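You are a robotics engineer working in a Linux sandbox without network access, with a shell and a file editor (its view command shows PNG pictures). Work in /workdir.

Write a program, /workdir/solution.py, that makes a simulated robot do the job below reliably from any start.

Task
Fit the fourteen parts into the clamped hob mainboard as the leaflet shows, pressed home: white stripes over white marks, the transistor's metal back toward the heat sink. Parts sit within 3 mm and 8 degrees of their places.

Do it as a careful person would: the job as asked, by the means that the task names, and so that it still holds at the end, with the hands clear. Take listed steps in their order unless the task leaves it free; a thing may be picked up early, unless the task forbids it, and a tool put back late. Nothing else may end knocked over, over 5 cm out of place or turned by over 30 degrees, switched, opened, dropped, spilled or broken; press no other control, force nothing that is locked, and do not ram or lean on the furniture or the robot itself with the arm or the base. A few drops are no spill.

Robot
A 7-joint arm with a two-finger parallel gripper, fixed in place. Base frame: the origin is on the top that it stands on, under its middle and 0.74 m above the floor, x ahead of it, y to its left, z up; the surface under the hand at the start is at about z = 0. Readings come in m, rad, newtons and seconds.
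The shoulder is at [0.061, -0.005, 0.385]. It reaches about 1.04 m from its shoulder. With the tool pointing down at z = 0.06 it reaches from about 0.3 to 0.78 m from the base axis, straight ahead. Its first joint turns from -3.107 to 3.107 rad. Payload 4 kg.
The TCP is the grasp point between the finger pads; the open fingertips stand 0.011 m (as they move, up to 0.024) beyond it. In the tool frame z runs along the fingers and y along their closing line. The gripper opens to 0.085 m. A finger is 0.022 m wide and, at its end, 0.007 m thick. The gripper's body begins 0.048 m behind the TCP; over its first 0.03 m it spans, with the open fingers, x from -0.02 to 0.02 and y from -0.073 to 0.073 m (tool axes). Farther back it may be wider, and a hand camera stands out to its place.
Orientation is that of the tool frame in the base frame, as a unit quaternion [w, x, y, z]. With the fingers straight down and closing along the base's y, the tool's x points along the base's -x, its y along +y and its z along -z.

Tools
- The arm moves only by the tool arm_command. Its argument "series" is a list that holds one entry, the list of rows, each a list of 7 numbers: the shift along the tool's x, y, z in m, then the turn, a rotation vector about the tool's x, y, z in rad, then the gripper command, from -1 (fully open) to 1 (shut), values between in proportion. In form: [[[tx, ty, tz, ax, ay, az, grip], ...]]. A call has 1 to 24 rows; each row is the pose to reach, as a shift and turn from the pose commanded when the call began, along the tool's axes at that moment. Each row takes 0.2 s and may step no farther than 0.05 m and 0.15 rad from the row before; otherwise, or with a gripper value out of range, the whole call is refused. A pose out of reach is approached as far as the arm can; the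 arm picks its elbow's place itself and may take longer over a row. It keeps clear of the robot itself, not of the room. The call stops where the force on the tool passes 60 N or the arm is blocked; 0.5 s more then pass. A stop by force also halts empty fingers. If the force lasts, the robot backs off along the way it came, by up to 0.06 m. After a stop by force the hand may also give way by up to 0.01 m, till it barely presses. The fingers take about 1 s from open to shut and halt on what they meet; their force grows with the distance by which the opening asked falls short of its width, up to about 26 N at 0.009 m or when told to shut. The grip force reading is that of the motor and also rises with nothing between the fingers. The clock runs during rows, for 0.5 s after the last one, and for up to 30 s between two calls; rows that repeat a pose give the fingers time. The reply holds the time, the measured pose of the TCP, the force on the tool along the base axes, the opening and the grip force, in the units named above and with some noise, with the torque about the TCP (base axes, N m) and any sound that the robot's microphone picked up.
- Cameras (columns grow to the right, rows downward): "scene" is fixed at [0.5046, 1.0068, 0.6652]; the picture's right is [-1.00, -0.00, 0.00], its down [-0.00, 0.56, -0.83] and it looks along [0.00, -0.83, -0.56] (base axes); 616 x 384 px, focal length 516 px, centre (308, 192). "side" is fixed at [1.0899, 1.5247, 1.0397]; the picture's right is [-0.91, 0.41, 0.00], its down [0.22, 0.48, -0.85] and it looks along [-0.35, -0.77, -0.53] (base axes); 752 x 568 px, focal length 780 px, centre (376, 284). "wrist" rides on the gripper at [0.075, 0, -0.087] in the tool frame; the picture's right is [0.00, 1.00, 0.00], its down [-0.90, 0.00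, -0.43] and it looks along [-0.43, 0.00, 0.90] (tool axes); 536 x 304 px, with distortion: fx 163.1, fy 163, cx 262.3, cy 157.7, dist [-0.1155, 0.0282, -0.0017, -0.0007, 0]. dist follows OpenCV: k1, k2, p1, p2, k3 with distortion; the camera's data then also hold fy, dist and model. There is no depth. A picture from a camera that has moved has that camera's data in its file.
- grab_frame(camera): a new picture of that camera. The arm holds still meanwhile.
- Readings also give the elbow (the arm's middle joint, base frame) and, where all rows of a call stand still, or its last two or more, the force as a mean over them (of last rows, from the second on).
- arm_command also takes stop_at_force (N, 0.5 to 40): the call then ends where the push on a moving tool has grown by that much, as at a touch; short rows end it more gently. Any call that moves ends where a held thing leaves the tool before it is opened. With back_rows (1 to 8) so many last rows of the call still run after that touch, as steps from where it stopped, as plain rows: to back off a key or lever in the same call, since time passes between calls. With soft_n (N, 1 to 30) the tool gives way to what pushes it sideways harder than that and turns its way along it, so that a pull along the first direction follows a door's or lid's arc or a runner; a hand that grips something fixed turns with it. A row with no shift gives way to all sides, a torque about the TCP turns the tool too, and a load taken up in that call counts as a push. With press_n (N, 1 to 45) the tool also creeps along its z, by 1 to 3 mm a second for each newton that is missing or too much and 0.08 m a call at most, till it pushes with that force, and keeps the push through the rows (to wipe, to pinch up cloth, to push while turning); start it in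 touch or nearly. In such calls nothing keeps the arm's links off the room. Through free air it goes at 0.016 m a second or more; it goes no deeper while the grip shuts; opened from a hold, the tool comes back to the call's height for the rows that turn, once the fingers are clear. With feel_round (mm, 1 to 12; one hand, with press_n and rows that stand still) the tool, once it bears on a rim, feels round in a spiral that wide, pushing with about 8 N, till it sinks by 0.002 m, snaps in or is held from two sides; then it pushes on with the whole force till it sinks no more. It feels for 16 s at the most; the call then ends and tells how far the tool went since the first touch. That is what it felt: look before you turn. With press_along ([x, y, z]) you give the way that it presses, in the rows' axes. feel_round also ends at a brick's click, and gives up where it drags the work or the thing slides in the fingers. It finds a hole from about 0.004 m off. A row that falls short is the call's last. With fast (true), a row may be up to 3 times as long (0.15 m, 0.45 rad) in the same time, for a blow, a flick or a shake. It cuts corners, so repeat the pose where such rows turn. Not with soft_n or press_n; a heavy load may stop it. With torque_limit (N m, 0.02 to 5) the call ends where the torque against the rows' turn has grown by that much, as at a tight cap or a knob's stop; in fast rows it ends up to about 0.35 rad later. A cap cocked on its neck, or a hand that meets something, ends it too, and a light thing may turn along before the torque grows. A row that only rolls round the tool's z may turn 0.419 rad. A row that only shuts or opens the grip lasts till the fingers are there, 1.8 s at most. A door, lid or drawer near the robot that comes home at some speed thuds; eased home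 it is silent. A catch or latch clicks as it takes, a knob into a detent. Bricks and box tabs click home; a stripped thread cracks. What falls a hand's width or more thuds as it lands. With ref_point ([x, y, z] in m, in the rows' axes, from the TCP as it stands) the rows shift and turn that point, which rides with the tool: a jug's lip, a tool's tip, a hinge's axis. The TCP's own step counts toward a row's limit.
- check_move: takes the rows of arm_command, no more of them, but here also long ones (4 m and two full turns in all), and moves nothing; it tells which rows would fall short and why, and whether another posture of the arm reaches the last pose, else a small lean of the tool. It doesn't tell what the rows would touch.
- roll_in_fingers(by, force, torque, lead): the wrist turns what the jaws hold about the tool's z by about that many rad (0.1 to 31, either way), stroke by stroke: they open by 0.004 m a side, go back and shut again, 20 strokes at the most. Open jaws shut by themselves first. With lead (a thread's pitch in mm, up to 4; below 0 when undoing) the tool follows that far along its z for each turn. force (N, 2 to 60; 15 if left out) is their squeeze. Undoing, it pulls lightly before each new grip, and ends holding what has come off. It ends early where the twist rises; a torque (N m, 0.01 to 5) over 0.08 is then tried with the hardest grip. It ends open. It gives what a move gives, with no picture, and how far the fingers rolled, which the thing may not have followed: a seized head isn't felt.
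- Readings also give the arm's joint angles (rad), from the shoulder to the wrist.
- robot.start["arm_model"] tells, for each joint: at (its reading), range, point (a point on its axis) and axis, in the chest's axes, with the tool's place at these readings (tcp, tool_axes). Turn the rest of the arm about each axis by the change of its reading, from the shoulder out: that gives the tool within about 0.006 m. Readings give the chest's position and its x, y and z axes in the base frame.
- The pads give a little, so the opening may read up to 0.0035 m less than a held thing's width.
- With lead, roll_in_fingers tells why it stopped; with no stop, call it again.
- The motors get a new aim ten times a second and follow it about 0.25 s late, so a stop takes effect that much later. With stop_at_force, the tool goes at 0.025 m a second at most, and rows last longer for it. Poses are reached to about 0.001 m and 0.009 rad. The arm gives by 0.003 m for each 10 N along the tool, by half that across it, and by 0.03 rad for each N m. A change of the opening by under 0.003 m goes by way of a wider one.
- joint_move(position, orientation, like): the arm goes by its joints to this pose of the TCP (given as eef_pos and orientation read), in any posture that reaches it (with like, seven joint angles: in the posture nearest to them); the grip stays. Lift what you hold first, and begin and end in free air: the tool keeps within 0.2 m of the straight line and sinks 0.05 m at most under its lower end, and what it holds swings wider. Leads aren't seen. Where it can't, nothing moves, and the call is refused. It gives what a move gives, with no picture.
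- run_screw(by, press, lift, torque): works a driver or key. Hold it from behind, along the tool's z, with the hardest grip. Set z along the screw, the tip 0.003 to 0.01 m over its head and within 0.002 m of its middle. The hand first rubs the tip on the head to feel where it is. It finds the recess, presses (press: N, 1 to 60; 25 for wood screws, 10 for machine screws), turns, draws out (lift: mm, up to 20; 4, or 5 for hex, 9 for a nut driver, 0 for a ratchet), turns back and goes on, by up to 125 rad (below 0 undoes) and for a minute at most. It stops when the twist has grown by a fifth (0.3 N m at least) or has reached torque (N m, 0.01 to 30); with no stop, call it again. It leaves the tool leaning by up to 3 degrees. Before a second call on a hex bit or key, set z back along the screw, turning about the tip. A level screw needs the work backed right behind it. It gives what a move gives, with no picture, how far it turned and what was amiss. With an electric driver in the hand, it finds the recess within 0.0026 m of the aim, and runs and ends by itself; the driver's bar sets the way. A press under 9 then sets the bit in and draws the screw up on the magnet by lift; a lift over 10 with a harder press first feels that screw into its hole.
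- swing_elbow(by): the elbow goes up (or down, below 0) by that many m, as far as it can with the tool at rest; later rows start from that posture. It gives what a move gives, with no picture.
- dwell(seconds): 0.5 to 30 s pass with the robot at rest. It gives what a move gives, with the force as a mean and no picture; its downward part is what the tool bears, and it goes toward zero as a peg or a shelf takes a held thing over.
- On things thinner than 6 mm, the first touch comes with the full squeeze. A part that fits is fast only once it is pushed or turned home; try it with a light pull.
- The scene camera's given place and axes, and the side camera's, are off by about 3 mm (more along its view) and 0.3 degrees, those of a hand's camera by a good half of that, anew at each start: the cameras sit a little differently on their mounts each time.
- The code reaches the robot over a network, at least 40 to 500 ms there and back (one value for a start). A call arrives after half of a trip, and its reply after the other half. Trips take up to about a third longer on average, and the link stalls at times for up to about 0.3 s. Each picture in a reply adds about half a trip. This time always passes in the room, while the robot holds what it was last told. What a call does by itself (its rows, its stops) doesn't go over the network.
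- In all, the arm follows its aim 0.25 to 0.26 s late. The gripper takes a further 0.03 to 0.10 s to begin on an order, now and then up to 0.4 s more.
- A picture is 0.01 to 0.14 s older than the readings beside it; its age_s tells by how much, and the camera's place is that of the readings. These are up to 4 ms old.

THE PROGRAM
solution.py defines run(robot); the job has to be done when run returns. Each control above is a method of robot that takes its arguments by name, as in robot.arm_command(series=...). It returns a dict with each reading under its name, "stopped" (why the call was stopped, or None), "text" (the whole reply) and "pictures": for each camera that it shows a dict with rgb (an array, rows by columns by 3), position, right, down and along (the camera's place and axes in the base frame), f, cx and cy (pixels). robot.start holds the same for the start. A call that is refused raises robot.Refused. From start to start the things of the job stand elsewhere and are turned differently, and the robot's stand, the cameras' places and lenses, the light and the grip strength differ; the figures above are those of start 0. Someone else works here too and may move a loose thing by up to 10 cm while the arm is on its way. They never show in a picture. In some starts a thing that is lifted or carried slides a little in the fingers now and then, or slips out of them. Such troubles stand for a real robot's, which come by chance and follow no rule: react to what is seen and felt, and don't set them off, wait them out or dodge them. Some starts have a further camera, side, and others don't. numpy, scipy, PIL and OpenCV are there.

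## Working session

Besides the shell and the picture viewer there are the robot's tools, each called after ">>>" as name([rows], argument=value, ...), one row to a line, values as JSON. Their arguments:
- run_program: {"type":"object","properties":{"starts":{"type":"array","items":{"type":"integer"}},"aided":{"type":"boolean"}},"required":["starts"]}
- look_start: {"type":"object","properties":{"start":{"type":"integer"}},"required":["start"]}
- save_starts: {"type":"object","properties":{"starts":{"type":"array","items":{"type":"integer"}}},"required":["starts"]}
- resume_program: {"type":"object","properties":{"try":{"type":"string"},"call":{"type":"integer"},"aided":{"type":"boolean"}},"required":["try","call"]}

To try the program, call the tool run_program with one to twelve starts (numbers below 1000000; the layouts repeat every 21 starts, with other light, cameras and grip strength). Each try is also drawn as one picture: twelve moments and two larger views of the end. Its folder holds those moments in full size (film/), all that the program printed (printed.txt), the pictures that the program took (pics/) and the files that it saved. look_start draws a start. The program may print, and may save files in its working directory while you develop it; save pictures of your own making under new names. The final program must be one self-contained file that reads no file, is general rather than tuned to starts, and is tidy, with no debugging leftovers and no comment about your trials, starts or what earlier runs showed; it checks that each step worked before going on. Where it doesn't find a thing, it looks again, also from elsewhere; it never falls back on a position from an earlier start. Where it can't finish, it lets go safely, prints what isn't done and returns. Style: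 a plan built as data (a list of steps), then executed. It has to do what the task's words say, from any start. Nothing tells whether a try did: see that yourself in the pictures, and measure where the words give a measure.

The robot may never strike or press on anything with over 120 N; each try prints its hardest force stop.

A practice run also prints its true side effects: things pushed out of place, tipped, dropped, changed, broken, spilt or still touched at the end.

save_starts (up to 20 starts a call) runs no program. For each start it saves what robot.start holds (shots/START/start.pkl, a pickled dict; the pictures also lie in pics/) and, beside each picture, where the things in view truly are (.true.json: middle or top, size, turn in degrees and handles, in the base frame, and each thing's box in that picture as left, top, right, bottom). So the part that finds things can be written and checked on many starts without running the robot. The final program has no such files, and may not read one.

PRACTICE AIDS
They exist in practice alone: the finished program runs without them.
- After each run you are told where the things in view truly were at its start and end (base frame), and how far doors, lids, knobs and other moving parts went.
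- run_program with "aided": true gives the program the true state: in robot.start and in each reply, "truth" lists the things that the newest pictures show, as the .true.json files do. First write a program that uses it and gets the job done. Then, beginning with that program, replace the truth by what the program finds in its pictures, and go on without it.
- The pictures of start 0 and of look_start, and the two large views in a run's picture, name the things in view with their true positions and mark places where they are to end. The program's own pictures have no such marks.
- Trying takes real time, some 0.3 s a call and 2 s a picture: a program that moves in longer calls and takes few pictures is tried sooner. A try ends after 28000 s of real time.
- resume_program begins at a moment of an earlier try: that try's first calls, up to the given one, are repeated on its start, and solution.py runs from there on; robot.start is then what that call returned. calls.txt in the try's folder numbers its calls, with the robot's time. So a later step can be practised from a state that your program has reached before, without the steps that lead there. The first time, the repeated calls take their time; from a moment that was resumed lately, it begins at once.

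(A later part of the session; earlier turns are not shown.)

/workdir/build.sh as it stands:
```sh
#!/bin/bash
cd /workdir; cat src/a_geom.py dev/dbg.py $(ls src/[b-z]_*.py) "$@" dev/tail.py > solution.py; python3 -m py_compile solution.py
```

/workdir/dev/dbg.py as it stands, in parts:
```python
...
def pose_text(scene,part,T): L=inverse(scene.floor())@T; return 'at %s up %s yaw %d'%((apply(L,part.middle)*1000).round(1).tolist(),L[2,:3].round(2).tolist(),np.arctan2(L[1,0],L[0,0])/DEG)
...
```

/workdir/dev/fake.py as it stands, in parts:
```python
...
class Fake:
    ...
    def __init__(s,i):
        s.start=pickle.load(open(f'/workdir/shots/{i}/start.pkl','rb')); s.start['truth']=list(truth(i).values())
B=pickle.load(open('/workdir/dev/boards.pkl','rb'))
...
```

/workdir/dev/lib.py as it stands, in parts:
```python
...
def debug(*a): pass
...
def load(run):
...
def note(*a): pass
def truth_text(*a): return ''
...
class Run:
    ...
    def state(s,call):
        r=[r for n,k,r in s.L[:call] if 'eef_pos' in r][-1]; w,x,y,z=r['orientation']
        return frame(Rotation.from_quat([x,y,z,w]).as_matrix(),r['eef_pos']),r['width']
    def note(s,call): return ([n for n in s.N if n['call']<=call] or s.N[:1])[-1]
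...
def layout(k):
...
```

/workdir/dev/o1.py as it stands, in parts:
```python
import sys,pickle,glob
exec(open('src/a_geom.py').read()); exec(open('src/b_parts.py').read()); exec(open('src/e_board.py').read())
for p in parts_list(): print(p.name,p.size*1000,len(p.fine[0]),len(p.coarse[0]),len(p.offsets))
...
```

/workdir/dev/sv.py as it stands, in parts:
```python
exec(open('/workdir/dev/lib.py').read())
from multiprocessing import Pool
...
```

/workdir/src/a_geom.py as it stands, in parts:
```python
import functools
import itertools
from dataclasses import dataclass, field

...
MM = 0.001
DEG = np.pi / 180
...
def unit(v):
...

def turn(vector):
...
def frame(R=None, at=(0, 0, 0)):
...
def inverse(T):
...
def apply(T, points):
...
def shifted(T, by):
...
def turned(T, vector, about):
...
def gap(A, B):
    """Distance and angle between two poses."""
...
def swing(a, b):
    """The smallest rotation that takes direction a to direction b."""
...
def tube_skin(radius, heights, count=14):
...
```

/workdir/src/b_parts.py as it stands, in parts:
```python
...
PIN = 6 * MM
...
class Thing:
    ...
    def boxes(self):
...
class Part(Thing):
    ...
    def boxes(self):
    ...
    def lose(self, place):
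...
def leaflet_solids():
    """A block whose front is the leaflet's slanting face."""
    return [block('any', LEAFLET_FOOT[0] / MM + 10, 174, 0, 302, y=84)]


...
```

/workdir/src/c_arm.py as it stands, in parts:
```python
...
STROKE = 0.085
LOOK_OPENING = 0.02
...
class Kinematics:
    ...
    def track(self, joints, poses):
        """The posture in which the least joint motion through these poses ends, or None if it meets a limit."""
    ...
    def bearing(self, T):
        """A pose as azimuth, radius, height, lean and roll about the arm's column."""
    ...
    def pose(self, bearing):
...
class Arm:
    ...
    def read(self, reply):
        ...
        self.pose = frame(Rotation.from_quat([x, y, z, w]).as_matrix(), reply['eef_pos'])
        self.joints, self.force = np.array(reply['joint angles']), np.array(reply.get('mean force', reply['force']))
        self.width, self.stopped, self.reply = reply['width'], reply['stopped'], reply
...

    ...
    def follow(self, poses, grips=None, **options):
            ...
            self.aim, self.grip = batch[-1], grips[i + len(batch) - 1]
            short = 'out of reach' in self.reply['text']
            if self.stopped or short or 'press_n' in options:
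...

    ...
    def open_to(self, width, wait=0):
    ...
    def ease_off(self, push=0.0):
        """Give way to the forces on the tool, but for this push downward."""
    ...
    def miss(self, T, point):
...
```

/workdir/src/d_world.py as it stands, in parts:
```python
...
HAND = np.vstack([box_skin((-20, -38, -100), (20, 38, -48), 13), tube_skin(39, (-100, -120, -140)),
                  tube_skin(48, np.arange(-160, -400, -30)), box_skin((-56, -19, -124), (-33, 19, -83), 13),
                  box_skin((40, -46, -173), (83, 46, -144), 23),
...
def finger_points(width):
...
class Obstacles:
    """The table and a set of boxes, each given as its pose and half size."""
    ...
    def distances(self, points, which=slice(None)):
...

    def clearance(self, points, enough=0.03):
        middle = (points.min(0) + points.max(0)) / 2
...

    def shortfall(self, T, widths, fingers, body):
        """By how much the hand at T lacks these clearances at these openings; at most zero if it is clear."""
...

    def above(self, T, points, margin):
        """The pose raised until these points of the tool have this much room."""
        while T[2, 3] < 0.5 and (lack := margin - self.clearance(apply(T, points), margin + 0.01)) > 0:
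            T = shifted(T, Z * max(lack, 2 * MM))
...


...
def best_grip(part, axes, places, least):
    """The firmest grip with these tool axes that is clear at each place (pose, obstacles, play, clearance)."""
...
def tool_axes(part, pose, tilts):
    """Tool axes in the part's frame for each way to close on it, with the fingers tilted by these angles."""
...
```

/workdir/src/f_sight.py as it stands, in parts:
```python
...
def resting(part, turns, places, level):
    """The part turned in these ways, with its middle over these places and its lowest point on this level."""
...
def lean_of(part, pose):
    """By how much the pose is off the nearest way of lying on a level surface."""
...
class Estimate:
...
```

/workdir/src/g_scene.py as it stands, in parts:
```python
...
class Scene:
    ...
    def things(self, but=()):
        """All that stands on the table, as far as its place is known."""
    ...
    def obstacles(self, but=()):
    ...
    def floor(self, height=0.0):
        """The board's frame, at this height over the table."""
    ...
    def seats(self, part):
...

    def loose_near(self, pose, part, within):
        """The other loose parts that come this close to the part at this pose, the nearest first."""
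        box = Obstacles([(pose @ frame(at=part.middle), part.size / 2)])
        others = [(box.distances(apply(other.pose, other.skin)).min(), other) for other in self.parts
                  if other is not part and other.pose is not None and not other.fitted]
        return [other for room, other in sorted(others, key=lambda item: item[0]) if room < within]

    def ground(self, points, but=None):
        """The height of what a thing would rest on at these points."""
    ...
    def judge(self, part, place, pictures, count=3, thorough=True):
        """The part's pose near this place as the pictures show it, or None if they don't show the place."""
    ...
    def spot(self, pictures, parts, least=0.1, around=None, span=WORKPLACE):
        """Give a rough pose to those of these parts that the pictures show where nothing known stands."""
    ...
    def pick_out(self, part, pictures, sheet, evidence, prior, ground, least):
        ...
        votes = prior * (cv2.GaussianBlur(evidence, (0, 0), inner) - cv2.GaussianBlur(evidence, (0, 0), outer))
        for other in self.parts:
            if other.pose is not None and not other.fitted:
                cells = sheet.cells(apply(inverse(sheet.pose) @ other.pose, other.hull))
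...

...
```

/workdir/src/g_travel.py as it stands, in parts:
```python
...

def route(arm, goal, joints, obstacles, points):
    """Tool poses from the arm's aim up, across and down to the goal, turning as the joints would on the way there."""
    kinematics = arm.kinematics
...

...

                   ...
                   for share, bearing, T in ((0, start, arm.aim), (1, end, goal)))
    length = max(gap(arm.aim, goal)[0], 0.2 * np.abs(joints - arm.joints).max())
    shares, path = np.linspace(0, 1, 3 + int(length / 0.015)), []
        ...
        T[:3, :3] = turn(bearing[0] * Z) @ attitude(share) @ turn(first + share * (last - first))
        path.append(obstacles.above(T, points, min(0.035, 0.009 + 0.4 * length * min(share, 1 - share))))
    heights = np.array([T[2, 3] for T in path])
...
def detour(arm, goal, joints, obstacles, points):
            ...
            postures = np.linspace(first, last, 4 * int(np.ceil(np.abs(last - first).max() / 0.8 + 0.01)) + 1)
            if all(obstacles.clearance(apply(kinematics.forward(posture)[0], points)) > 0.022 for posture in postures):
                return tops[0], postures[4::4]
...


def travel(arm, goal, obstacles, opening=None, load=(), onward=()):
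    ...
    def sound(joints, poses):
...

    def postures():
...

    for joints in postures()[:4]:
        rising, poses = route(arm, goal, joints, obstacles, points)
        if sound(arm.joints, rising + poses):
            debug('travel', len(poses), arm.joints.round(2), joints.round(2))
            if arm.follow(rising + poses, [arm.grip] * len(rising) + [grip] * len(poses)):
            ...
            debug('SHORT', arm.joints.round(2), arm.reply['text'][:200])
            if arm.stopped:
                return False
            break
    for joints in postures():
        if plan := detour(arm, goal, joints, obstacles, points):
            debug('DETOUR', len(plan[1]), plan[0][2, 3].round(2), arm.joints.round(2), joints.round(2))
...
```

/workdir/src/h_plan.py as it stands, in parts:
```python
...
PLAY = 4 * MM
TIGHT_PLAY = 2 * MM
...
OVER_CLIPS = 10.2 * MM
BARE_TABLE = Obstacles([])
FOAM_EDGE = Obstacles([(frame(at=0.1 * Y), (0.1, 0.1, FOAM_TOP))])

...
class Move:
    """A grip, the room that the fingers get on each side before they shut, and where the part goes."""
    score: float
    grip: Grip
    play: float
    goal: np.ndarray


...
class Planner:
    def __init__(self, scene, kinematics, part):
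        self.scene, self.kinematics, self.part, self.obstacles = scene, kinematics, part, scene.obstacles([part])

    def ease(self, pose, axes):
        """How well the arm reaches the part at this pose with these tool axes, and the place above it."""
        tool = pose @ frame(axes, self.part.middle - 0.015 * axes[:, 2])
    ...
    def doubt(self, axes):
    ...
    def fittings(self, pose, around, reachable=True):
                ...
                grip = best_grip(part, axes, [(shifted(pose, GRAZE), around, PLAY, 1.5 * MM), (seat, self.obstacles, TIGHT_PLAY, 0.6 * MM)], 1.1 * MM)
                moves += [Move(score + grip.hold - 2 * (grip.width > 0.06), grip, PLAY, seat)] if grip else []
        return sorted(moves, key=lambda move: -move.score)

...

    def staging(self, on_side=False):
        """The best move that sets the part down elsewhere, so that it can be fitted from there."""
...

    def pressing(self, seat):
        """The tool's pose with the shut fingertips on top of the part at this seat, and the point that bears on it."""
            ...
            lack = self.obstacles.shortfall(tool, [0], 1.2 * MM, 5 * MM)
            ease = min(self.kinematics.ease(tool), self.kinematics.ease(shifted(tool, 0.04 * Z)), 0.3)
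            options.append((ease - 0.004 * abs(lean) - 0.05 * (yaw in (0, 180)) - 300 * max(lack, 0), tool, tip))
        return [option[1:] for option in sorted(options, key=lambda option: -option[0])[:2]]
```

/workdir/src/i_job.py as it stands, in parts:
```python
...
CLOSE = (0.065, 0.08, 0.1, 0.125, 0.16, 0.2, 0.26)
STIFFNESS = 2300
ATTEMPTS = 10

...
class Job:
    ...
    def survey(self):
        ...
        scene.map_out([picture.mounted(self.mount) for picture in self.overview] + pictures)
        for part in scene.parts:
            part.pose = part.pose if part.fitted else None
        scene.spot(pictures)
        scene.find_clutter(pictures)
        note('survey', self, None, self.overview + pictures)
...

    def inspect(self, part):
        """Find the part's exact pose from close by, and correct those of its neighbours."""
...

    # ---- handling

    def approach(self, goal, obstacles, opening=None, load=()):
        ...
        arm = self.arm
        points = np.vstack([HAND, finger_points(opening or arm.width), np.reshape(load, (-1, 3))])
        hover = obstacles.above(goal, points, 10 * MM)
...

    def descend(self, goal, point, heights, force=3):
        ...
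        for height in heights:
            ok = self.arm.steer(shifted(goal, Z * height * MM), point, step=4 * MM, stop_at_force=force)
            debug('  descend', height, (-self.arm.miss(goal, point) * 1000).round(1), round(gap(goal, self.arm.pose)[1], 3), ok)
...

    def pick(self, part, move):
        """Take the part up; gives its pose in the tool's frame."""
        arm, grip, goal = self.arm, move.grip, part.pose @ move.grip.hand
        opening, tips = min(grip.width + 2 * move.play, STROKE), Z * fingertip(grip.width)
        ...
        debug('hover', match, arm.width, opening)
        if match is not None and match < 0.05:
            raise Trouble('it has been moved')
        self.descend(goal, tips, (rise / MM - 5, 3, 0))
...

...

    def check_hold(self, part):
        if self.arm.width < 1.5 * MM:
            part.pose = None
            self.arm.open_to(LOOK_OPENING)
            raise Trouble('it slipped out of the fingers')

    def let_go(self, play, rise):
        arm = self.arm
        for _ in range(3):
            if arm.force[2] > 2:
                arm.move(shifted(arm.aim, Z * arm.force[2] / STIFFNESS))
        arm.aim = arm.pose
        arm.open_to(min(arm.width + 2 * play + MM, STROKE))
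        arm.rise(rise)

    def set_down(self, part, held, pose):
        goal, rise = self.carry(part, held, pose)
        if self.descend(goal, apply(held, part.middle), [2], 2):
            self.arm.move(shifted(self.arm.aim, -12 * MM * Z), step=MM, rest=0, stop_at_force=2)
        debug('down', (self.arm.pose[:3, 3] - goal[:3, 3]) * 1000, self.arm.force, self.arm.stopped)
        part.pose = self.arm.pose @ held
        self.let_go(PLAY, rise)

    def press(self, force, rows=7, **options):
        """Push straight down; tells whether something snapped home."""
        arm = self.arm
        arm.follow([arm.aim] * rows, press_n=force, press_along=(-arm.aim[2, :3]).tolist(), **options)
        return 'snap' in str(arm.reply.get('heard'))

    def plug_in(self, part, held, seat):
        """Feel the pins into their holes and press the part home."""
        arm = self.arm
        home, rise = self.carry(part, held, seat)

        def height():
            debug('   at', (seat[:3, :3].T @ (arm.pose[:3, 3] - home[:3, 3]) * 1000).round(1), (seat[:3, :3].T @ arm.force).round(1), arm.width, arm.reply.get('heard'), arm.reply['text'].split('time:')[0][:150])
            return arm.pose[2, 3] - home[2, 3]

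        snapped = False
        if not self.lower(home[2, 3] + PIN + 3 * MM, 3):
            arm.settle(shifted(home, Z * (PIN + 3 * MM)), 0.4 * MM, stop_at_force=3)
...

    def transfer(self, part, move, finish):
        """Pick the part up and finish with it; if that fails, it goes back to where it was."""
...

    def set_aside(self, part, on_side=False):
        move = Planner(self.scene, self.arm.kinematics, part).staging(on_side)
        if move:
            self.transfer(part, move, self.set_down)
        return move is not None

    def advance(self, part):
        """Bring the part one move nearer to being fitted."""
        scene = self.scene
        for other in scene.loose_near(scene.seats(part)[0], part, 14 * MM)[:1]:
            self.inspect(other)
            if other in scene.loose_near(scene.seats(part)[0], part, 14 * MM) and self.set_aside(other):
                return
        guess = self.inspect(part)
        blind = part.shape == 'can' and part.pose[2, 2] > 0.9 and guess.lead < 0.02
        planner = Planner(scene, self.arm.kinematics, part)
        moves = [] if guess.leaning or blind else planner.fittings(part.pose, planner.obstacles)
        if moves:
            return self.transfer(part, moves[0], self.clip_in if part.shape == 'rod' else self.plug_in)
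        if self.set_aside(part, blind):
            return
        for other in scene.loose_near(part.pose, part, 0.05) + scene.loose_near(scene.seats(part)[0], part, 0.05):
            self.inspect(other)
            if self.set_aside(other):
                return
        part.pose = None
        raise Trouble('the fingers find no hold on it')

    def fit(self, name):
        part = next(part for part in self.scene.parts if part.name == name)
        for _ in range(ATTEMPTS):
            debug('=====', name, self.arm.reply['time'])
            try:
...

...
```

```bash
cd /workdir && cat > dev/ed.py <<'E'
def sub(f,a,b,n=1):
    f='/workdir/'+f; s=open(f).read(); assert s.count(a)>=1,(f,a); open(f,'w').write(s.replace(a,b,n))
def between(f,a,b,new):
    f='/workdir/'+f; s=open(f).read(); i=s.index(a); j=s.index(b,i) if b else len(s); open(f,'w').write(s[:i]+new+s[j:])
E
python3 - <<'E'
exec(open('/workdir/dev/ed.py').read())
f='src/h_plan.py'
sub(f,"def pressing(self, seat):","def pressing(self, seat, start):")
sub(f,"""            options.append((ease - 0.004 * abs(lean) - 0.05 * (yaw in (0, 180)) - 300 * max(lack, 0), tool, tip))
        return [option[1:] for option in sorted(options, key=lambda option: -option[0])[:2]]
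""","""            cost = 0.004 * abs(lean) + 0.05 * (yaw in (0, 180)) + 300 * max(lack, 0) + 0.005 * gap(tool, start)[1]
            options.append((ease - cost, tool, tip))
        return max(options, key=lambda option: option[0])[1:]
""")
f='src/i_job.py'
sub(f,"STIFFNESS = 2300\nATTEMPTS = 10","ATTEMPTS = 12")
sub(f,'''        for part in scene.parts:
            part.pose = part.pose if part.fitted else None
        scene.spot(pictures)
''','''        for part in scene.loose():
            part.lose(None)
        scene.spot(pictures, scene.loose())
''')
between(f,"    def inspect(","    # ---- handling",'''    def search(self, part):
        """Look for a lost part round where it was last, and else all over the table."""
        place, part.lost_at = part.lost_at, None
        if place is not None:
            place, pictures = np.r_[place[:2], 0.01], []
            for lean in tube_skin(0.5, [1], 3):
                pictures += self.look(place, lean, 0.09, (0.19, 0.23, 0.28), 0.05)
            self.scene.spot(pictures, [part], 0.22, place, (0.36, 0.36))
            note('search', self, part, pictures)
        if part.pose is None:
            self.survey()
        if part.pose is None:
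            raise Trouble('it is not to be seen')

    def inspect(self, part):
        """Find the part's exact pose from close by, and correct those of its neighbours."""
        scene, pictures, guess = self.scene, [], None
        if part.pose is None:
            self.search(part)
        side = unit(part.pose[:3, 1 if part.shape != 'rod' and abs(part.pose[2, 2]) > 0.7 else 2] * (1, 1, 0))
        side = np.cross(Z, part.pose[:3, 0]) if part.shape == 'rod' else side
        for directions in ((Z, side, -side), (np.cross(Z, side), np.cross(side, Z))):
            for direction in directions:
                pictures += self.look(apply(part.pose, part.middle), direction + 0.8 * Z, part.radius, CLOSE)
            for _ in range(2):
                place = apply(part.pose, part.middle)
                guess = scene.judge(part, place, pictures, 5)
                if guess is None or guess.fit < 0.12:
                    break
                part.pose = guess.pose
                if np.linalg.norm(apply(part.pose, part.middle) - place) < 8 * MM:
                    break
            debug('inspect', part.name, len(pictures), guess and (round(guess.fit, 2), round(guess.match, 2), round(guess.lead, 3), guess.leaning, pose_text(scene, part, guess.pose), truth_text(scene, part, guess.pose)))
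            note('inspect', self, part, pictures)
            if guess is None or guess.fit < 0.12 or guess.match > 0.4 and guess.lead > part.lead and len(pictures) > 2:
                break
        place = apply(part.pose, part.middle)
        if guess is None or guess.fit < 0.2 or guess.match < 0.25:
            part.lose(place if all(np.linalg.norm(place - other) > 0.03 for other in part.missed) else None)
            part.missed.append(place)
            raise Trouble('it is not where it seemed to be')
        doubtful = [other for other in scene.loose() if other is not part]
        for other in scene.loose_near(part.pose, part, 0.06):
            better = scene.judge(other, apply(other.pose, other.middle), pictures, 3)
            if better and better.fit > 0.3:
                other.pose = better.pose
                doubtful.remove(other)
        before = [other.pose for other in doubtful]
        scene.spot(pictures, doubtful, 0.33, place, (0.14, 0.14))
        [debug('RELOCATED', other.name, pose_text(scene, other, other.pose), truth_text(scene, other, other.pose)) for other, pose in zip(doubtful, before) if other.pose is not pose]
        return guess

''')
sub(f,'''        if match is not None and match < 0.05:
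            raise''','''        part.doubted = match is not None and match < 0.05 and not part.doubted
        if part.doubted:
            raise''')
between(f,"    def check_hold(","    def transfer(",'''    def check_hold(self, part):
        if self.arm.width < 1.5 * MM or 'left the tool' in str(self.arm.stopped):
            part.lose(self.arm.pose[:3, 3])
            self.arm.open_to(LOOK_OPENING)
            self.arm.rise(0.02)
            raise Trouble('it slipped out of the fingers')

    def let_go(self, play, rise):
        arm = self.arm
        arm.ease_off()
        arm.open_to(min(arm.width + 2 * play + MM, STROKE))
        arm.rise(rise)

    def set_down(self, part, held, pose):
        goal, rise = self.carry(part, held, pose)
        if self.descend(goal, apply(held, part.middle), [2], 2):
            self.arm.move(shifted(self.arm.aim, -12 * MM * Z), step=MM, rest=0, stop_at_force=2)
        debug('down', (self.arm.pose[:3, 3] - goal[:3, 3]) * 1000, self.arm.force, self.arm.stopped)
        part.pose = self.arm.pose @ held
        self.let_go(PLAY, rise)

    def feel_holes(self, home, pins):
        """Stroke the pins lightly over the board; tells whether holes hold them from both sides."""
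        arm, across = self.arm, unit(home[:3, 1] * (1, 1, 0))
        for number, offset in enumerate((0, 1.7, -1.7, 3.4, -3.4)):
            start = -arm.miss(home, pins)[2] / MM
            goal = shifted(home, np.cross(Z, across) * offset * MM)
            if self.descend(goal, pins, (max(start, 13), 9) if number == 0 else (start, 9)):
                arm.move(shifted(arm.aim, -10 * MM * Z), step=0.7 * MM, rest=0, stop_at_force=2.5)
            was_held, way = False, 1
            for stroke in range(4):
                arm.ease_off(1.4)
                arm.move(shifted(arm.aim, across * way * (2.4 if was_held or stroke == 0 else 4.8) * MM), step=0.8 * MM, rest=3)
                held = -way * arm.force @ across > 1.3 + 0.7 * max(arm.force[2], 0)
                debug('  stroke', offset, way, (-arm.miss(home, pins) * 1000 @ np.c_[across, np.cross(Z, across), Z]).round(1), (arm.force @ np.c_[across, np.cross(Z, across), Z]).round(1), arm.reply['wrist_torque'][2], held)
                if held and was_held:
                    arm.ease_off(1.4)
                    return True
                if stroke and not held and not was_held:
                    break
                was_held, way = held, -way
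            arm.ease_off()
            arm.rise(4 * MM)
        return False

    def push_home(self, part, seat):
        """Press the part that stands in its holes or on its clips home with the shut fingertips."""
        arm = self.arm
        home, tip = Planner(self.scene, arm.kinematics, part).pressing(seat, arm.aim)
        rise = self.approach(home, self.scene.obstacles(), 0)
        if self.descend(home, tip, (rise / MM, -arm.miss(home, tip)[2] / MM - 6)):
            arm.move(shifted(arm.aim, Z * arm.miss(home, tip)[2]), step=MM, rest=0, stop_at_force=2.5)
        debug('top touch', (-arm.miss(home, tip) * 1000).round(1), bool(arm.stopped), round(np.arccos(-home[2, 2]) / DEG))
        for force, options in ((10, {}), (14, {'feel_round': 1.5}), (22, {}), (30, {})) if arm.stopped else ():
            if not arm.snapped and arm.miss(home, tip)[2] < MM:
                arm.press(force, **options)
                debug('top press', force, (-arm.miss(home, tip) * 1000).round(1), arm.force, arm.snapped)
        arm.rise(rise + max(arm.force[2], 0) / STIFFNESS)

    def finish(self, part, seat):
        """Press the released part home unless it has snapped in already."""
        if not self.arm.snapped:
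            self.push_home(part, seat)
        if not self.arm.snapped:
            raise Trouble('it did not snap home')
        part.pose, part.fitted = seat, True

    def plug_in(self, part, held, seat):
        """Feel the pins into their holes and press the part home."""
        arm, pins = self.arm, apply(held, -PIN * Z)
        home, rise = self.carry(part, held, seat)
        arm.snapped = False
        if not self.feel_holes(home, pins):
            arm.rise(rise)
            raise Trouble('the pins do not find their holes')
        arm.press(9)
        debug('pressed', (-arm.miss(home, pins) * 1000).round(1), arm.force, arm.reply['wrist_torque'][2], arm.snapped)
        part.pose = shifted(seat, Z * PIN * (not arm.snapped))
        self.let_go(TIGHT_PLAY, rise)
        self.finish(part, seat)

    def clip_in(self, part, held, over):
        """Lay the fuse on its clips and press it in."""
        arm = self.arm
        goal, rise = self.carry(part, held, over)
        arm.snapped = False
        if self.descend(goal, apply(held, part.middle), (7, 4, 3)):
            arm.move(shifted(arm.aim, -8 * MM * Z), step=MM, rest=0, stop_at_force=2)
        debug('on clips', (arm.pose[:3, 3] - goal[:3, 3]) * 1000, arm.force)
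        part.pose = shifted(over, -2 * MM * Z)
        self.let_go(TIGHT_PLAY, rise)
        self.finish(part, shifted(self.scene.seats(part)[0], 2 * MM * Z))

''')
between(f,"    def set_aside(","    def fit(",'''    def set_aside(self, part, on_side=False):
        move = Planner(self.scene, self.arm.kinematics, part).staging(on_side)
        if move:
            self.transfer(part, move, self.set_down)
            part.failed = []
            part.rested.append(move.goal[2, :3])
        return move is not None

    def advance(self, part):
        """Bring the part one move nearer to being fitted."""
        scene, seat = self.scene, self.scene.seats(part)[0]
        for other in scene.loose_near(seat, part, 14 * MM)[:1]:
            self.inspect(other)
            if other in scene.loose_near(seat, part, 14 * MM) and self.set_aside(other):
                return
        guess = self.inspect(part)
        blind = part.shape == 'can' and part.pose[2, 2] > 0.9 and guess.lead < 0.02
        askew = guess.leaning and (abs(part.pose[2, 0]) > 0.1 or part.shape == 'can')
        planner = Planner(scene, self.arm.kinematics, part)
        moves = [] if askew or blind else planner.fittings(part.pose, planner.obstacles)
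        if (not moves or moves[0].score < 6) and self.set_aside(part, blind):
            return
        if moves:
            return self.transfer(part, moves[0], self.clip_in if part.shape == 'rod' else self.plug_in)
        for other in scene.loose_near(part.pose, part, 0.05) + scene.loose_near(seat, part, 0.05):
            self.inspect(other)
            if self.set_aside(other):
                return
        part.lose(None)
        raise Trouble('the fingers find no hold on it')

''')
f='src/g_scene.py'
sub(f,"    def loose_near(","    def loose(self):\n        return [part for part in self.parts if not part.fitted]\n\n    def loose_near(")
sub(f,"""for other in self.parts
                  if other is not part and other.pose is not None and not other.fitted]""","""for other in self.loose()
                  if other is not part and other.pose is not None]""")
sub(f,"""        for other in self.parts:
            if other.pose is not None and not other.fitted:""","""        for other in self.loose():
            if other.pose is not None:""")
E
cat > dev/fk.py <<'E'
exec(open('/workdir/dev/lib.py').read())
from multiprocessing import Pool
class Fake:
    class Refused(Exception): pass
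    def __init__(s,i):
        s.start=pickle.load(open(f'/workdir/shots/{i}/start.pkl','rb')); s.kin=Kinematics(s.start); s.q=np.array(s.start['joint angles'])
        w,x,y,z=s.start['orientation']; s.T=frame(Rotation.from_quat([x,y,z,w]).as_matrix(),s.start['eef_pos']); s.w=0.085; s.block=0; s.t=0; s.n=dict(j=0)
    def reply(s,**k):
        x,y,z,w=Rotation.from_matrix(s.T[:3,:3]).as_quat()
        return dict(dict(time=round(s.t),eef_pos=s.T[:3,3].tolist(),orientation=[w,x,y,z],force=[0,0,0],wrist_torque=[0,0,0],width=s.w,stopped=None,text='',**{'joint angles':s.q}),**k)
    def arm_command(s,series,**o):
        T0=s.T; last=np.eye(4); assert 1<=len(series[0])<=24
        if o.get('stop_at_force') in (2,2.5) and len(series[0])>5: return s.reply(stopped='touch')
        for r in series[0]:
            S=frame(turn(r[3:6]),r[:3]); d,a=gap(last,S); assert d<=0.05 and a<=0.15,(d,a); last=S
            q=s.kin.track(s.q,[T0@S]); s.t+=0.2
            if q is None: s.n['short']=s.n.get('short',0)+1; return s.reply(text='out of reach')
            s.q=q; s.T=T0@S; s.w=max((1-r[6])/2*STROKE,s.block if r[6]==1 else 0)
            if r[6]<1: s.block=0
        s.t+=0.8
        if 'press_n' in o: return s.reply(heard='snap' if s.w<1e-4 else None)
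        return s.reply()
    def joint_move(s,position,orientation,like):
        w,x,y,z=orientation; s.T=frame(Rotation.from_quat([x,y,z,w]).as_matrix(),position); s.q=np.array(like); s.n['j']+=1; return s.reply()
def one(k):
    global debug,print
    log=[]; debug=lambda *a: log.append(a); print=lambda *a: log.append(('P',)+a)
    S,n=layout(k); F=Fake(n); J=Job(F); J.scene=S; rng=np.random.default_rng(k+int(os.environ.get('SEED',0)))
    def inspect(p):
        return Estimate(p.pose,1,1,0.0 if p.name=='buzzer' else 0.1,lean_of(p,p.pose)>6*DEG)
    J.inspect=inspect; J.picture=lambda *a:None; S.match=lambda *a:1; J.feel_holes=lambda h,p: J.descend(h,p,[5])
    pk=J.pick
    def pick(p,m):
        J.arm.open_to(0.02); F.block=0
        oo=J.arm.open_to
        def ot(w,wait=0):
            if w==0: F.block=m.grip.width
            oo(w,wait)
        J.arm.open_to=ot
        try: return pk(p,m)
        finally: J.arm.open_to=oo
    J.pick=pick
    sd=J.set_down
    def set_down(p,h,pose): sd(p,h,pose); p.pose=pose
    J.set_down=set_down
    out=[]
    for p in S.parts:
        if os.environ.get('SEED'):
            up=p.rests[rng.integers(len(p.rests))] if rng.random()<0.3 else turn(rng.random()*6.3*Z)@Y if p.shape=='can' else Y*rng.choice([1,-1])
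            up=Y if up[2]>0.9 and not p.stands else up
            for _ in range(200):
                at=apply(S.floor(),rng.uniform(-1,1,3)*(0.3,0.17,0)); lv=S.ground(at[None])[0]
                T=resting(p,(turn(rng.random()*6.3*Z)@swing(up,Z))[None],at,lv)[0]
                if lv<0.021 and S.obstacles([p]).distances(apply(shifted(T,0.002*Z),p.skin)).min()>0.001 and np.ptp(S.ground(apply(T,p.hull)))==0 and np.linalg.norm(at)>0.3: break
            p.pose=T
        if p.pose is None: out.append(p.name+':-'); continue
        t=time.time(); i0=len(log); keep=p.pose
        for i in range(5):
            try: J.advance(p)
            except Trouble as e:
                log.append(('T',str(e)[:18]))
                if p.pose is None: break
            if p.fitted: break
        if not p.fitted: p.pose=S.seats(p)[0]; p.fitted=True; log.append(('T','FAILED '+pose_text(S,p,keep)))
        d=''
        for a in log[i0:]:
            if a[0]=='move':
                up=eval(a[8].split('up ')[1].split(' yaw')[0])
                d+=('' if a[1]==p.name else a[1])+('F' if a[2]!='set_down' else 'P' if 0.3<up[2]<0.95 else 'T' if up[2]<-0.9 else 'E' if abs(up[0])>0.9 and p.shape!='can' else 's')+('%.0f'%a[4] if a[4]<2 else '')+('t%d'%(a[6]*1000) if a[6]<PLAY else '')+('z' if abs(a[7][0][2])>0.5 else '')
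            if a[0]=='T': d+='<'+a[1]+'>'
            if a[0]=='top touch' and a[3]>9: d+='L%d'%a[3]
        if d not in('F','sF'): out.append(f'{p.name[:6]}:{d}'+(f'({time.time()-t:.0f}s)' if time.time()-t>40 else ''))
    pickle.dump(log,open(f'v/fk{k}.pkl','wb'))
    return f'{k} {F.n} '+' '.join(out)
with Pool(2) as pool:
    for o in pool.imap(one,[k for k in range(21) if k!=18] if sys.argv[1]=='all' else eval(sys.argv[1])): sys.stdout.write(o+'\n'); sys.stdout.flush()
E
time python3 dev/fk.py all 2>&1 | cut -c1-420
```

```text
Still running in the background as job /tmp/bash_jobs.1000/a5f03f15410a (pid 5506).
```

```bash
cat /tmp/bash_jobs.1000/a5f03f15410a/stdout /tmp/bash_jobs.1000/a5f03f15410a/stderr
```

```text
0 {'j': 2} heat s:sF<it did not snap ho>F buzzer:sF1 purple:sF1 blue c:sF2
1 {'j': 4} heat s:fusesF ring c:PF buzzer:st2F1 purple:sF1 blue c:szF2
2 {'j': 6} black :sF<the arm finds no w>F<the arm finds no w>P<the arm finds no w>P<FAILED at [117.0, 137.7, 8.5] up [0.0, 1.0, 0.0] yaw 134> ring c:F<the arm finds no w>F<the arm finds no w>PF transf:FL16 grey c:FL16 relay:FL16 yellow:sFL16 fuse:FL16 buzzer:sF1L26 purple:sF1L26 blue c:szFL26
3 {'j': 0} heat s:fusesF buzzer:szF1 purple:sF1 blue c:F1
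4 {'j': 0} black :PF ring c:PF grey c:F<the arm finds no w>F<the arm finds no w>PF relay:sF<the arm finds no w>F1<the arm finds no w>sF<the arm finds no w><FAILED at [159.4, 51.3, 8.0] up [0.0, 1.0, 0.0] yaw -173>(57s) yellow:s<the arm finds no w>s<the arm finds no w>s<the arm finds no w>sz<the arm finds no w>s<the arm finds no w><FAILED at [58.7, 100.5, 6.5] up [0.0, 1.0, 0.0] yaw -46>(70s) buzzer:sF1L16 purple:sF1L
5 {'j': 3} rectif:F<the arm finds no w>F1 black :sF<the arm finds no w>F<the arm finds no w>PF ring c:szF1 transf:FL16 relay:szF buzzer:sF1L26 purple:sF1L26 blue c:sF2L16
6 {'j': 9} ring c:s2F1 relay:F1 fuse:s0F buzzer:s<the arm finds no w>sF1 purple:F1 blue c:szF2
7 {'j': 13} heat s:sF<it did not snap ho>F black :F<the arm finds no w>F<the arm finds no w>PFL16 ring c:F2<the arm finds no w>F<the arm finds no w>F<the arm finds no w>F(102s) transf:sFL26 grey c:szFL16 contro:FL16 relay:sF<the arm finds no w>F1<the arm finds no w>sF<the arm finds no w><FAILED at [89.1, 138.4, 6.9] up [0.0, 1.0, 0.0] yaw 125>(44s) yellow:F<the arm finds no w>F<the arm finds no w>F<the arm finds no w
8 {'j': 2} buzzer:sF1 purple:F1 blue c:sF2
9 {'j': 0} heat s:fuses2t2ring chokePgrey capacitors<the fingers find n><FAILED at [-251.0, 238.2, 20.8] up [0.0, 0.0, 1.0] yaw -103> relay:F1 buzzer:s1t2F1 purple:sF1 blue c:sF2
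10 {'j': 2} buzzer:sF1 purple:sF1 blue c:F2
11 {'j': 3} heat s:F<it did not snap ho>F rectif:F1 ring c:szF<the arm finds no w>F grey c:fusesF buzzer:st1F1 purple:sF1 blue c:F2
12 {'j': 0} ring c:sF2 yellow:F2 buzzer:sF1 purple:F1 blue c:sszF2
13 {'j': 0} ring c:F1 transf:fusesF buzzer:F1 purple:F1
14 {'j': 7} transf:FL16 relay:sFL16 yellow:sFL16 buzzer:s2F1L26 purple:F1L26 blue c:szF<the arm finds no w>FL16
15 {'j': 0} ring c:F1 relay:F1 yellow:EF buzzer:sF1L16 purple:sF1L16 blue c:F1L16
16 {'j': 4} rectif:F1 ring c:szF transf:FL16 grey c:<the fingers find n><FAILED at [-284.9, 219.3, 9.5] up [0.0, 1.0, 0.0] yaw 112> fuse:s2F buzzer:sF1L16 purple:F1L26 blue c:sF1L16
17 {'j': 6} ring c:PF relay:sFL16 fuse:s1t2F buzzer:sF1 purple:sF1L16 blue c:ssszszFL16
19 {'j': 4} heat s:F<it did not snap ho>F ring c:fusesF transf:F1 grey c:F0 buzzer:s<the arm finds no w>sF1 purple:sF1 blue c:szF
20 {'j': 7} fuse:s2F buzzer:sF1 purple:sF1 blue c:sF2

real	11m3.473s
user	21m12.436s
sys	0m12.322s
```

```bash
cd /workdir && python3 - <<'E'
exec(open('/workdir/dev/ed.py').read())
sub('src/i_job.py',"finger_points(opening or arm.width)","finger_points(arm.width if opening is None else opening)")
sub('src/h_plan.py',"self.kinematics.ease(shifted(tool, 0.04 * Z)), 0.3)","self.kinematics.ease(shifted(tool, 0.04 * Z)), 0.2)")
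sub('src/g_travel.py',"""            if arm.stopped:
                return False
    return False
""","""            if arm.stopped:
                return False
    debug('NOWAY', (arm.aim, arm.joints, goal, points, list(onward), obstacles.back, obstacles.half, arm.width) if 'Fake' in str(type(arm.robot)) else len(postures()))
    return False
""")
E
(timeout 560 python3 dev/fk.py [4,2] 2>&1 | cut -c1-520) ; cat > /tmp/q.py <<'E'
exec(open('/workdir/dev/lib.py').read())
for k in (4,2):
  S,n=layout(k); K=Kinematics(pickle.load(open(f'/workdir/shots/{n}/start.pkl','rb')))
  for a in pickle.load(open(f'v/fk{k}.pkl','rb')):
    if a[0]=='move': mv=a[1:3]
    if a[0]=='NOWAY':
        aim,q,goal,points,onward,back,half,w=a[1]; P=K.postures(goal)
        print(k,mv,'from',K.bearing(aim).round(2),'to',K.bearing(goal).round(2),'q',q.round(1),'P',[(round(e,2),j.round(1).tolist(),K.track(j,[goal]+onward) is not None) for e,j in P[:1]],len(P),'rise',(goal[2,3]-onward[0][2,3]).round(3))
E
python3 /tmp/q.py
```

```text
4 {'j': 0} black :PF ring c:PF grey c:F<the arm finds no w>F<the arm finds no w>PF relay:sF<the arm finds no w>F1<the arm finds no w>sF<the arm finds no w><FAILED at [159.4, 51.3, 8.0] up [0.0, 1.0, 0.0] yaw -173>(64s) yellow:s<the arm finds no w>s<the arm finds no w>s<the arm finds no w>sz<the arm finds no w>s<the arm finds no w><FAILED at [58.7, 100.5, 6.5] up [0.0, 1.0, 0.0] yaw -46>(68s) buzzer:sF1L16 purple:sF1L16 blue c:sF2
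2 {'j': 6} black :sF<the arm finds no w>F<the arm finds no w>P<the arm finds no w>P<FAILED at [117.0, 137.7, 8.5] up [0.0, 1.0, 0.0] yaw 134> ring c:F<the arm finds no w>F<the arm finds no w>PF relay:FL16 yellow:sFL16 buzzer:sF1L16 purple:sF1L16 blue c:szFL16
4 ('grey capacitor', 'plug_in') from [-0.23  0.39  0.05  0.45  0.75 -0.54] to [-1.1   0.33  0.07  0.31  0.62  2.67] q [-0.4  1.3  0.   1.2 -0.3  1.5 -0.2] P [(0.28, [-1.7, 1.2, -0.7, 1.6, 0.4, 1.2, 2.4], True)] 3 rise 0.016
4 ('grey capacitor', 'plug_in') from [-0.23  0.39  0.05  0.45  0.75 -0.54] to [-1.1   0.33  0.07  0.31  0.62  2.67] q [-0.4  1.3  0.   1.2 -0.3  1.5 -0.2] P [(0.28, [-1.7, 1.2, -0.7, 1.6, 0.4, 1.2, 2.4], True)] 3 rise 0.016
4 ('relay', 'plug_in') from [-1.83  0.41  0.05  0.62  0.61 -0.79] to [-1.    0.31  0.07  0.38  0.59  2.57] q [-1.8  1.4  0.7  1.2 -0.9  1.8  0.1] P [(0.29, [-1.5, 1.1, -0.4, 1.7, 0.1, 1.1, 2.7], True)] 3 rise 0.017
4 ('relay', 'plug_in') from [-1.83  0.41  0.05  0.62  0.61 -0.79] to [-1.83  0.41  0.04  0.62  0.61 -0.79] q [-1.8  1.4  0.7  1.2 -0.9  1.8  0.1] P [(0.49, [-2.1, 1.3, 0.0, 1.1, -0.4, 1.5, -0.3], True)] 5 rise 0.012
4 ('relay', 'plug_in') from [-1.83  0.41  0.05  0.62  0.61 -0.79] to [-1.83  0.41  0.05  0.56  0.55  2.36] q [-1.8  1.4  0.7  1.2 -0.9  1.8  0.1] P [(0.35, [-2.3, 1.3, -0.4, 1.2, -0.1, 1.3, 2.6], True)] 3 rise 0.021
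4 ('relay', 'plug_in') from [-1.83  0.41  0.05  0.62  0.61 -0.79] to [-1.    0.31  0.07  0.38  0.59  2.57] q [-2.1  1.3  0.1  1.2 -0.5  1.5 -0.2] P [(0.29, [-1.5, 1.1, -0.4, 1.7, 0.1, 1.1, 2.7], True)] 3 rise 0.017
4 ('relay', 'plug_in') from [-1.83  0.41  0.05  0.62  0.61 -0.79] to [-1.83  0.41  0.04  0.62  0.61 -0.79] q [-2.1  1.3  0.1  1.2 -0.5  1.5 -0.2] P [(0.49, [-2.1, 1.3, 0.0, 1.1, -0.4, 1.5, -0.3], True)] 5 rise 0.012
4 ('yellow capacitor', 'set_down') from [-1.83  0.41  0.05  0.62  0.61 -0.79] to [-1.3   0.4   0.05  0.    0.   -1.08] q [-2.1  1.3  0.1  1.2 -0.5  1.5 -0.2] P [(0.5, [-1.3, 0.8, -0.0, 2.0, 0.0, 0.3, -1.1], True)] 6 rise 0.027
4 ('yellow capacitor', 'set_down') from [-1.83  0.41  0.05  0.62  0.61 -0.79] to [-1.3   0.4   0.05  0.    0.    2.06] q [-2.1  1.3  0.1  1.2 -0.5  1.5 -0.2] P [(0.5, [-1.3, 0.8, -0.0, 2.0, 0.0, 0.3, 2.1], True)] 6 rise 0.027
4 ('yellow capacitor', 'set_down') from [-1.83  0.41  0.05  0.62  0.61 -0.79] to [-1.32  0.4   0.05  0.46  0.25  2.07] q [-2.1  1.3  0.1  1.2 -0.5  1.5 -0.2] P [(0.39, [-1.8, 1.1, -0.4, 1.7, -0.0, 0.8, 2.4], True)] 4 rise 0.021
4 ('yellow capacitor', 'set_down') from [-1.83  0.41  0.05  0.62  0.61 -0.79] to [-1.3   0.4   0.05  0.    0.    0.48] q [-2.1  1.3  0.1  1.2 -0.5  1.5 -0.2] P [(0.5, [-1.3, 0.8, -0.0, 2.0, -0.0, 0.3, 0.5], True)] 7 rise 0.027
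4 ('yellow capacitor', 'set_down') from [-1.83  0.41  0.05  0.62  0.61 -0.79] to [-1.3   0.4   0.05  0.    0.   -1.08] q [-2.1  1.3  0.1  1.2 -0.5  1.5 -0.2] P [(0.5, [-1.3, 0.8, -0.0, 2.0, 0.0, 0.3, -1.1], True)] 6 rise 0.027
2 ('black capacitor', 'plug_in') from [-2.12  0.49  0.05  0.74  0.46 -1.02] to [-1.6   0.34  0.06 -0.02  0.7  -3.11] q [-2.4  1.4 -0.   0.9 -0.5  1.6 -0.5] P [(0.23, [-1.2, 1.3, 0.7, 1.5, -0.6, 1.4, -2.6], True)] 4 rise 0.016
2 ('black capacitor', 'plug_in') from [-2.12  0.49  0.05  0.74  0.46 -1.02] to [-1.6   0.34  0.06 -0.02  0.7  -3.11] q [-2.4  1.4 -0.   0.9 -0.5  1.6 -0.5] P [(0.23, [-1.2, 1.3, 0.7, 1.5, -0.6, 1.4, -2.6], True)] 4 rise 0.016
2 ('black capacitor', 'set_down') from [-2.11  0.49  0.05  0.22  0.13  2.11] to [-0.78  0.52  0.05  0.33  0.33 -0.79] q [-2.6  1.1 -0.6  1.5  0.5  0.8  1.9] P [(0.49, [-0.9, 1.2, 0.0, 1.1, -0.3, 1.2, -0.5], True)] 5 rise 0.015
2 ('ring choke', 'plug_in') from [-0.74  0.61  0.05 -0.87  0.09  1.47] to [-1.44  0.34  0.07  0.09  0.69  3.01] q [-0.2  1.5  0.4  0.8  0.4  1.4  1. ] P [(0.27, [-1.9, 1.2, -0.7, 1.5, 0.5, 1.4, 2.6], True)] 4 rise 0.023
2 ('ring choke', 'plug_in') from [-0.74  0.61  0.05 -0.87  0.09  1.47] to [-1.44  0.34  0.07  0.09  0.69  3.01] q [-0.2  1.5  0.4  0.8  0.4  1.4  1. ] P [(0.27, [-1.9, 1.2, -0.7, 1.5, 0.5, 1.4, 2.6], True)] 4 rise 0.023
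```

```bash
cd /workdir && python3 - <<'E'
exec(open('/workdir/dev/ed.py').read())
f='src/d_world.py'
sub(f,"np.arange(-160, -400, -30)","np.arange(-160, -350, -30)")
between(f,"    def clearance(","    def shortfall(",'''    def clearance(self, points, enough=0.03, tall_factor=1):
        """How far these points are from everything; the distances from tall things count so many times."""
        middle = (points.min(0) + points.max(0)) / 2
        near = self.distances(middle[None])[:, 0] < np.linalg.norm(points.max(0) - middle) + enough
        distances = self.distances(points, near).min(1) * np.where(self.half[near, 2] > 0.1, tall_factor, 1)
        return min(enough, points[:, 2].min() - self.table, distances.min(initial=1))

''')
sub(f,"margin + 0.01)) > 0:","margin + 0.01, 2)) > 0:")
f='src/g_travel.py'
sub(f,'''def route(arm, goal, joints, obstacles, points):
    """Tool poses from the arm's aim up, across and down to the goal, turning as the joints would on the way there."""''',
'''def route(arm, goal, joints, obstacles, points, calm=0):
    """Tool poses from the arm's aim up, across and down to the goal, turning as the joints would on the way there.

    On a calm route the tool stands upright and at an easy reach for most of the way."""''')
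sub(f,"0.2 * np.abs(joints - arm.joints).max())","0.2 * np.abs(joints - arm.joints).max()) + 0.3 * calm")
sub(f,'''        path.append(obstacles.above(T, points,''','''        bearing, weight = kinematics.bearing(T), calm * min(1, 4 * share, 4 - 4 * share)
        bearing[1] += weight * (np.clip(bearing[1], 0.38, 0.62) - bearing[1])
        bearing[3:5] *= 1 - weight
        path.append(obstacles.above(kinematics.pose(bearing), points,''')
sub(f,'''    for joints in postures()[:4]:
        rising, poses = route(arm, goal, joints, obstacles, points)
        if sound(arm.joints, rising + poses):
            debug('travel', len(poses),''','''    for calm, joints in itertools.product((0, 0.6, 1), postures()[:3]):
        rising, poses = route(arm, goal, joints, obstacles, points, calm)
        if max(T[2, 3] for T in poses) < max(arm.aim[2, 3], goal[2, 3], 0.2) + 0.2 and sound(arm.joints, rising + poses):
            debug('travel', calm, len(poses),''')
sub(f,"points)) > 0.022 for posture","points), 0.03, 2) > 0.022 for posture")
E
(timeout 570 python3 dev/fk.py [4,2,7,5] 2>&1 | cut -c1-520)
```

```text
4 {'j': 4} ring c:sF1 buzzer:sF1L16 purple:sF1L16 blue c:sF2
2 {'j': 0} relay:FL16 yellow:sFL16 buzzer:sF1L16 purple:sF1L16 blue c:szFL16
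7 {'j': 0} ring c:F2 transf:sFL16 grey c:szFL16 relay:sFL26 yellow:FL16 buzzer:sF1L26 purple:sF1L26 blue c:sTs2F2L26
5 {'j': 0} rectif:F<the arm finds no w>F1 ring c:szF1 relay:szF buzzer:sF1L16 purple:sF1L16 blue c:sF2
```

```bash
cd /workdir && cat > /tmp/q2.py <<'E'
exec(open('/workdir/dev/lib.py').read())
for k,name in ((9,'heat sink'),(16,'grey capacitor')):
    S,n=layout(k); K=Kinematics(pickle.load(open(f'/workdir/shots/{n}/start.pkl','rb'))); p=[p for p in S.parts if p.name==name][0]
    print(k,pose_text(S,p,p.pose),'r',np.linalg.norm(p.pose[:2,3]-K.shoulder[:2]),'leaflet',(inverse(S.floor())@S.tall[2].pose)[:3,3],'wall',S.tall[1].centre)
    pts=apply(p.pose,p.skin)
    print([(getattr(t,'name',i),round(1000*Obstacles(t.boxes()).distances(pts).min())) for i,t in enumerate(S.things([p])) if Obstacles(t.boxes()).distances(pts).min()<0.06],'clutter',Obstacles(S.clutter).distances(pts).min(initial=1))
    P=Planner(S,K,p); print([(t,round(P.ease(p.pose,a),2)) for a,t in tool_axes(p,p.pose,(0,30,-30))])
E
python3 /tmp/q2.py; python3 -c "
import cv2,numpy as np
a=[cv2.imread(f'/workdir/shots/{n}/pics/000_scene.png') for n in (9,16)]
cv2.imwrite('/workdir/v/a.png',np.hstack(a))" || ls shots/9/pics
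```

```text
9 at [-251.0, 238.2, 20.8] up [0.0, 0.0, 1.0] yaw -103 r 0.7682064125832565 leaflet [0.0185 0.152  0.    ] wall [0.     0.4125 0.45  ]
[(5, 34)] clutter 0.7215621609929613
[(0, -inf), (30, -inf), (-30, 0.48), (0, -inf), (30, 0.48), (-30, -inf), (0, -inf), (30, -inf), (-30, -inf), (0, -inf), (30, -inf), (-30, -inf)]
16 at [-284.9, 219.3, 9.5] up [0.0, 1.0, 0.0] yaw 112 r 0.7276389388914668 leaflet [-0.0343  0.156   0.    ] wall [0.     0.4075 0.45  ]
[(5, 15)] clutter 0.7447085133043579
[(0, 0.37), (30, 0.48), (-30, -inf), (0, 0.37), (30, -inf), (-30, 0.48), (0, 0.37), (30, 0.47), (-30, -inf), (0, 0.37), (30, -inf), (-30, 0.47)]
```

View /workdir/v/a.png

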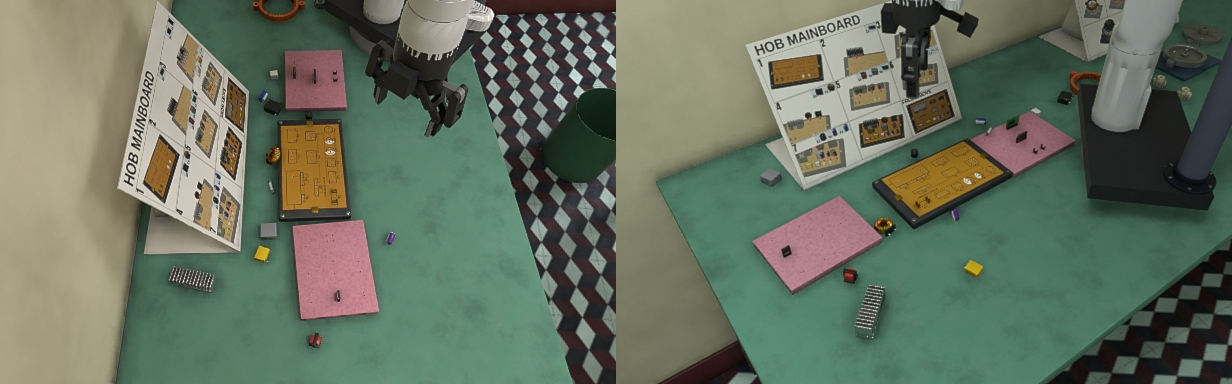

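```bash
cd /workdir && python3 - <<'E'
exec(open('/workdir/dev/ed.py').read())
f='src/h_plan.py'
sub(f,'''    """A grip, the room that the fingers get on each side before they shut, and where the part goes."""
    score: float
    grip: Grip
    play: float
''','''    """A grip, the room that the fingers get on each side before they shut, and the part's pose then and at the end."""
    score: float
    grip: Grip
    play: float
    source: np.ndarray
''')
sub(f,"grip, PLAY, seat)]","grip, PLAY, pose, seat)]")
sub(f,"scene.obstacles([part])\n\n    def ease","scene.obstacles([part])\n        self.rests = {}\n\n    def ease")
between(f,"    def staging(","    def pressing(",'''    def shifts(self, on_side, rolls):
        """Ways to take the part up and lay it down, the best first; a hand rolled sideways tips the part as it shuts."""
        part, options = self.part, []
        for (axes, tilt), roll in itertools.product(tool_axes(part, part.pose, (0, 15, -15, 30, -30, 42, -42, -50, -58)), rolls):
            source = turned(part.pose, roll * DEG * np.cross(Z, part.pose[:3, :3] @ axes[:, 1]), apply(part.pose, part.middle))
            ease = self.ease(source, axes)
            for up in self.ways_to_rest(axes[:, 1], on_side) if ease > 0 else ():
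                lean = np.arccos(np.clip(-axes[:, 2] @ up, -1, 1))
                if lean < 59 * DEG:
                    key = tuple(up.round(1))
                    rest = self.rests[key] = self.rests.get(key) or self.rest(up)
                    cost = (tilt * DEG) ** 2 + lean ** 2 + 0.2 * abs(roll) + 2.5 * abs(axes[2, 1]) + self.doubt(axes)
                    options.append((rest.worth + 3 * ease - cost, axes, source, rest))
        return sorted(options, key=lambda option: -option[0])

    def staging(self, on_side=False):
        """The best move that sets the part down elsewhere, so that it can be fitted from there."""
        for rolls, play, clear, least in STAGING_TIERS:
            grips, counts = [], collections.Counter()
            for score, axes, source, rest in self.shifts(on_side, rolls):
                if len(grips) < 12 and counts[id(rest)] < 5:
                    places = [(shifted(source, GRAZE * clear / (1.5 * MM)), self.obstacles, play, clear), (rest.pose, rest.around, PLAY, MM)]
                    grip = best_grip(self.part, axes, places, least)
                    if grip and self.kinematics.ease(source @ grip.hand) > 0:
                        grips.append((score + 0.7 * grip.hold - 2 * (grip.width > 0.06), grip, source, rest))
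                        counts[id(rest)] += 1
            for score, grip, source, rest in sorted(grips, key=lambda item: -item[0]):
                goal = self.setting_down(grip, rest)
                if goal is not None:
                    return Move(score, grip, play, source, goal)
        return None

''')
sub(f,"BARE_TABLE = Obstacles([])\n","""STAGING_TIERS = (  # the hand's sideways rolls, the fingers' play, their clearance and the least spread of their contact
    ((0,), PLAY, 1.5 * MM, 1.5 * MM), ((0,), TIGHT_PLAY, 0.7 * MM, 0.8 * MM),
    ((8, -8, 15, -15, 22, -22), 2 * PLAY, 1.5 * MM, 1.2 * MM), ((0,), MM, -0.7 * MM, 0.6 * MM))
BARE_TABLE = Obstacles([])
""")
sub('src/a_geom.py',"import functools","import collections\nimport functools")
sub('src/a_geom.py',"import dataclass, field","import dataclass")
sub('src/b_parts.py',"LEAFLET_FOOT[0] / MM + 10,","LEAFLET_FOOT[0] / MM + 4,")
sub('src/i_job.py',"part.pose @ move.grip.hand","move.source @ move.grip.hand")
E
cat > /tmp/q3.py <<'E'
exec(open('/workdir/dev/lib.py').read())
for k,name in ((9,'heat sink'),(16,'grey capacitor')):
    S,n=layout(k); K=Kinematics(pickle.load(open(f'/workdir/shots/{n}/start.pkl','rb'))); p=[p for p in S.parts if p.name==name][0]
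    t=time.time(); m=Planner(S,K,p).staging(); print(k,time.time()-t,m and (m.score,m.grip.hold,m.grip.width,m.play,gap(m.source,p.pose)[1]/DEG,(inverse(S.floor())@m.source@m.grip.hand).round(3)))
E
python3 /tmp/q3.py; sed -i 's/for k in (4,2)/for k in eval(sys.argv[1])/' /tmp/q.py; python3 /tmp/q.py [5]
```

```text
9 5.728999376296997 (6.90004317887154, 1.7507807601045973, 0.028, 0.008, 7.99999999999999, array([[ 0.274,  0.962,  0.002, -0.254],
       [ 0.824, -0.236,  0.514,  0.214],
       [ 0.495, -0.139, -0.858,  0.039],
       [ 0.   ,  0.   ,  0.   ,  1.   ]]))
16 5.278130769729614 (5.456477059667504, 3.3634415018046013, 0.032, 0.008, 14.999999999999998, array([[-0.915, -0.377,  0.141, -0.292],
       [-0.315,  0.889,  0.331,  0.21 ],
       [-0.25 ,  0.259, -0.933,  0.031],
       [ 0.   ,  0.   ,  0.   ,  1.   ]]))
5 ('rectifier', 'plug_in') from [ 0.28  0.42  0.1   0.12  0.07 -1.06] to [-0.58  0.18  0.07  0.05  0.26 -0.21] q [ 0.2  0.8  0.   1.9 -0.2  0.6 -0.8] P [] 0 rise 0.028
```

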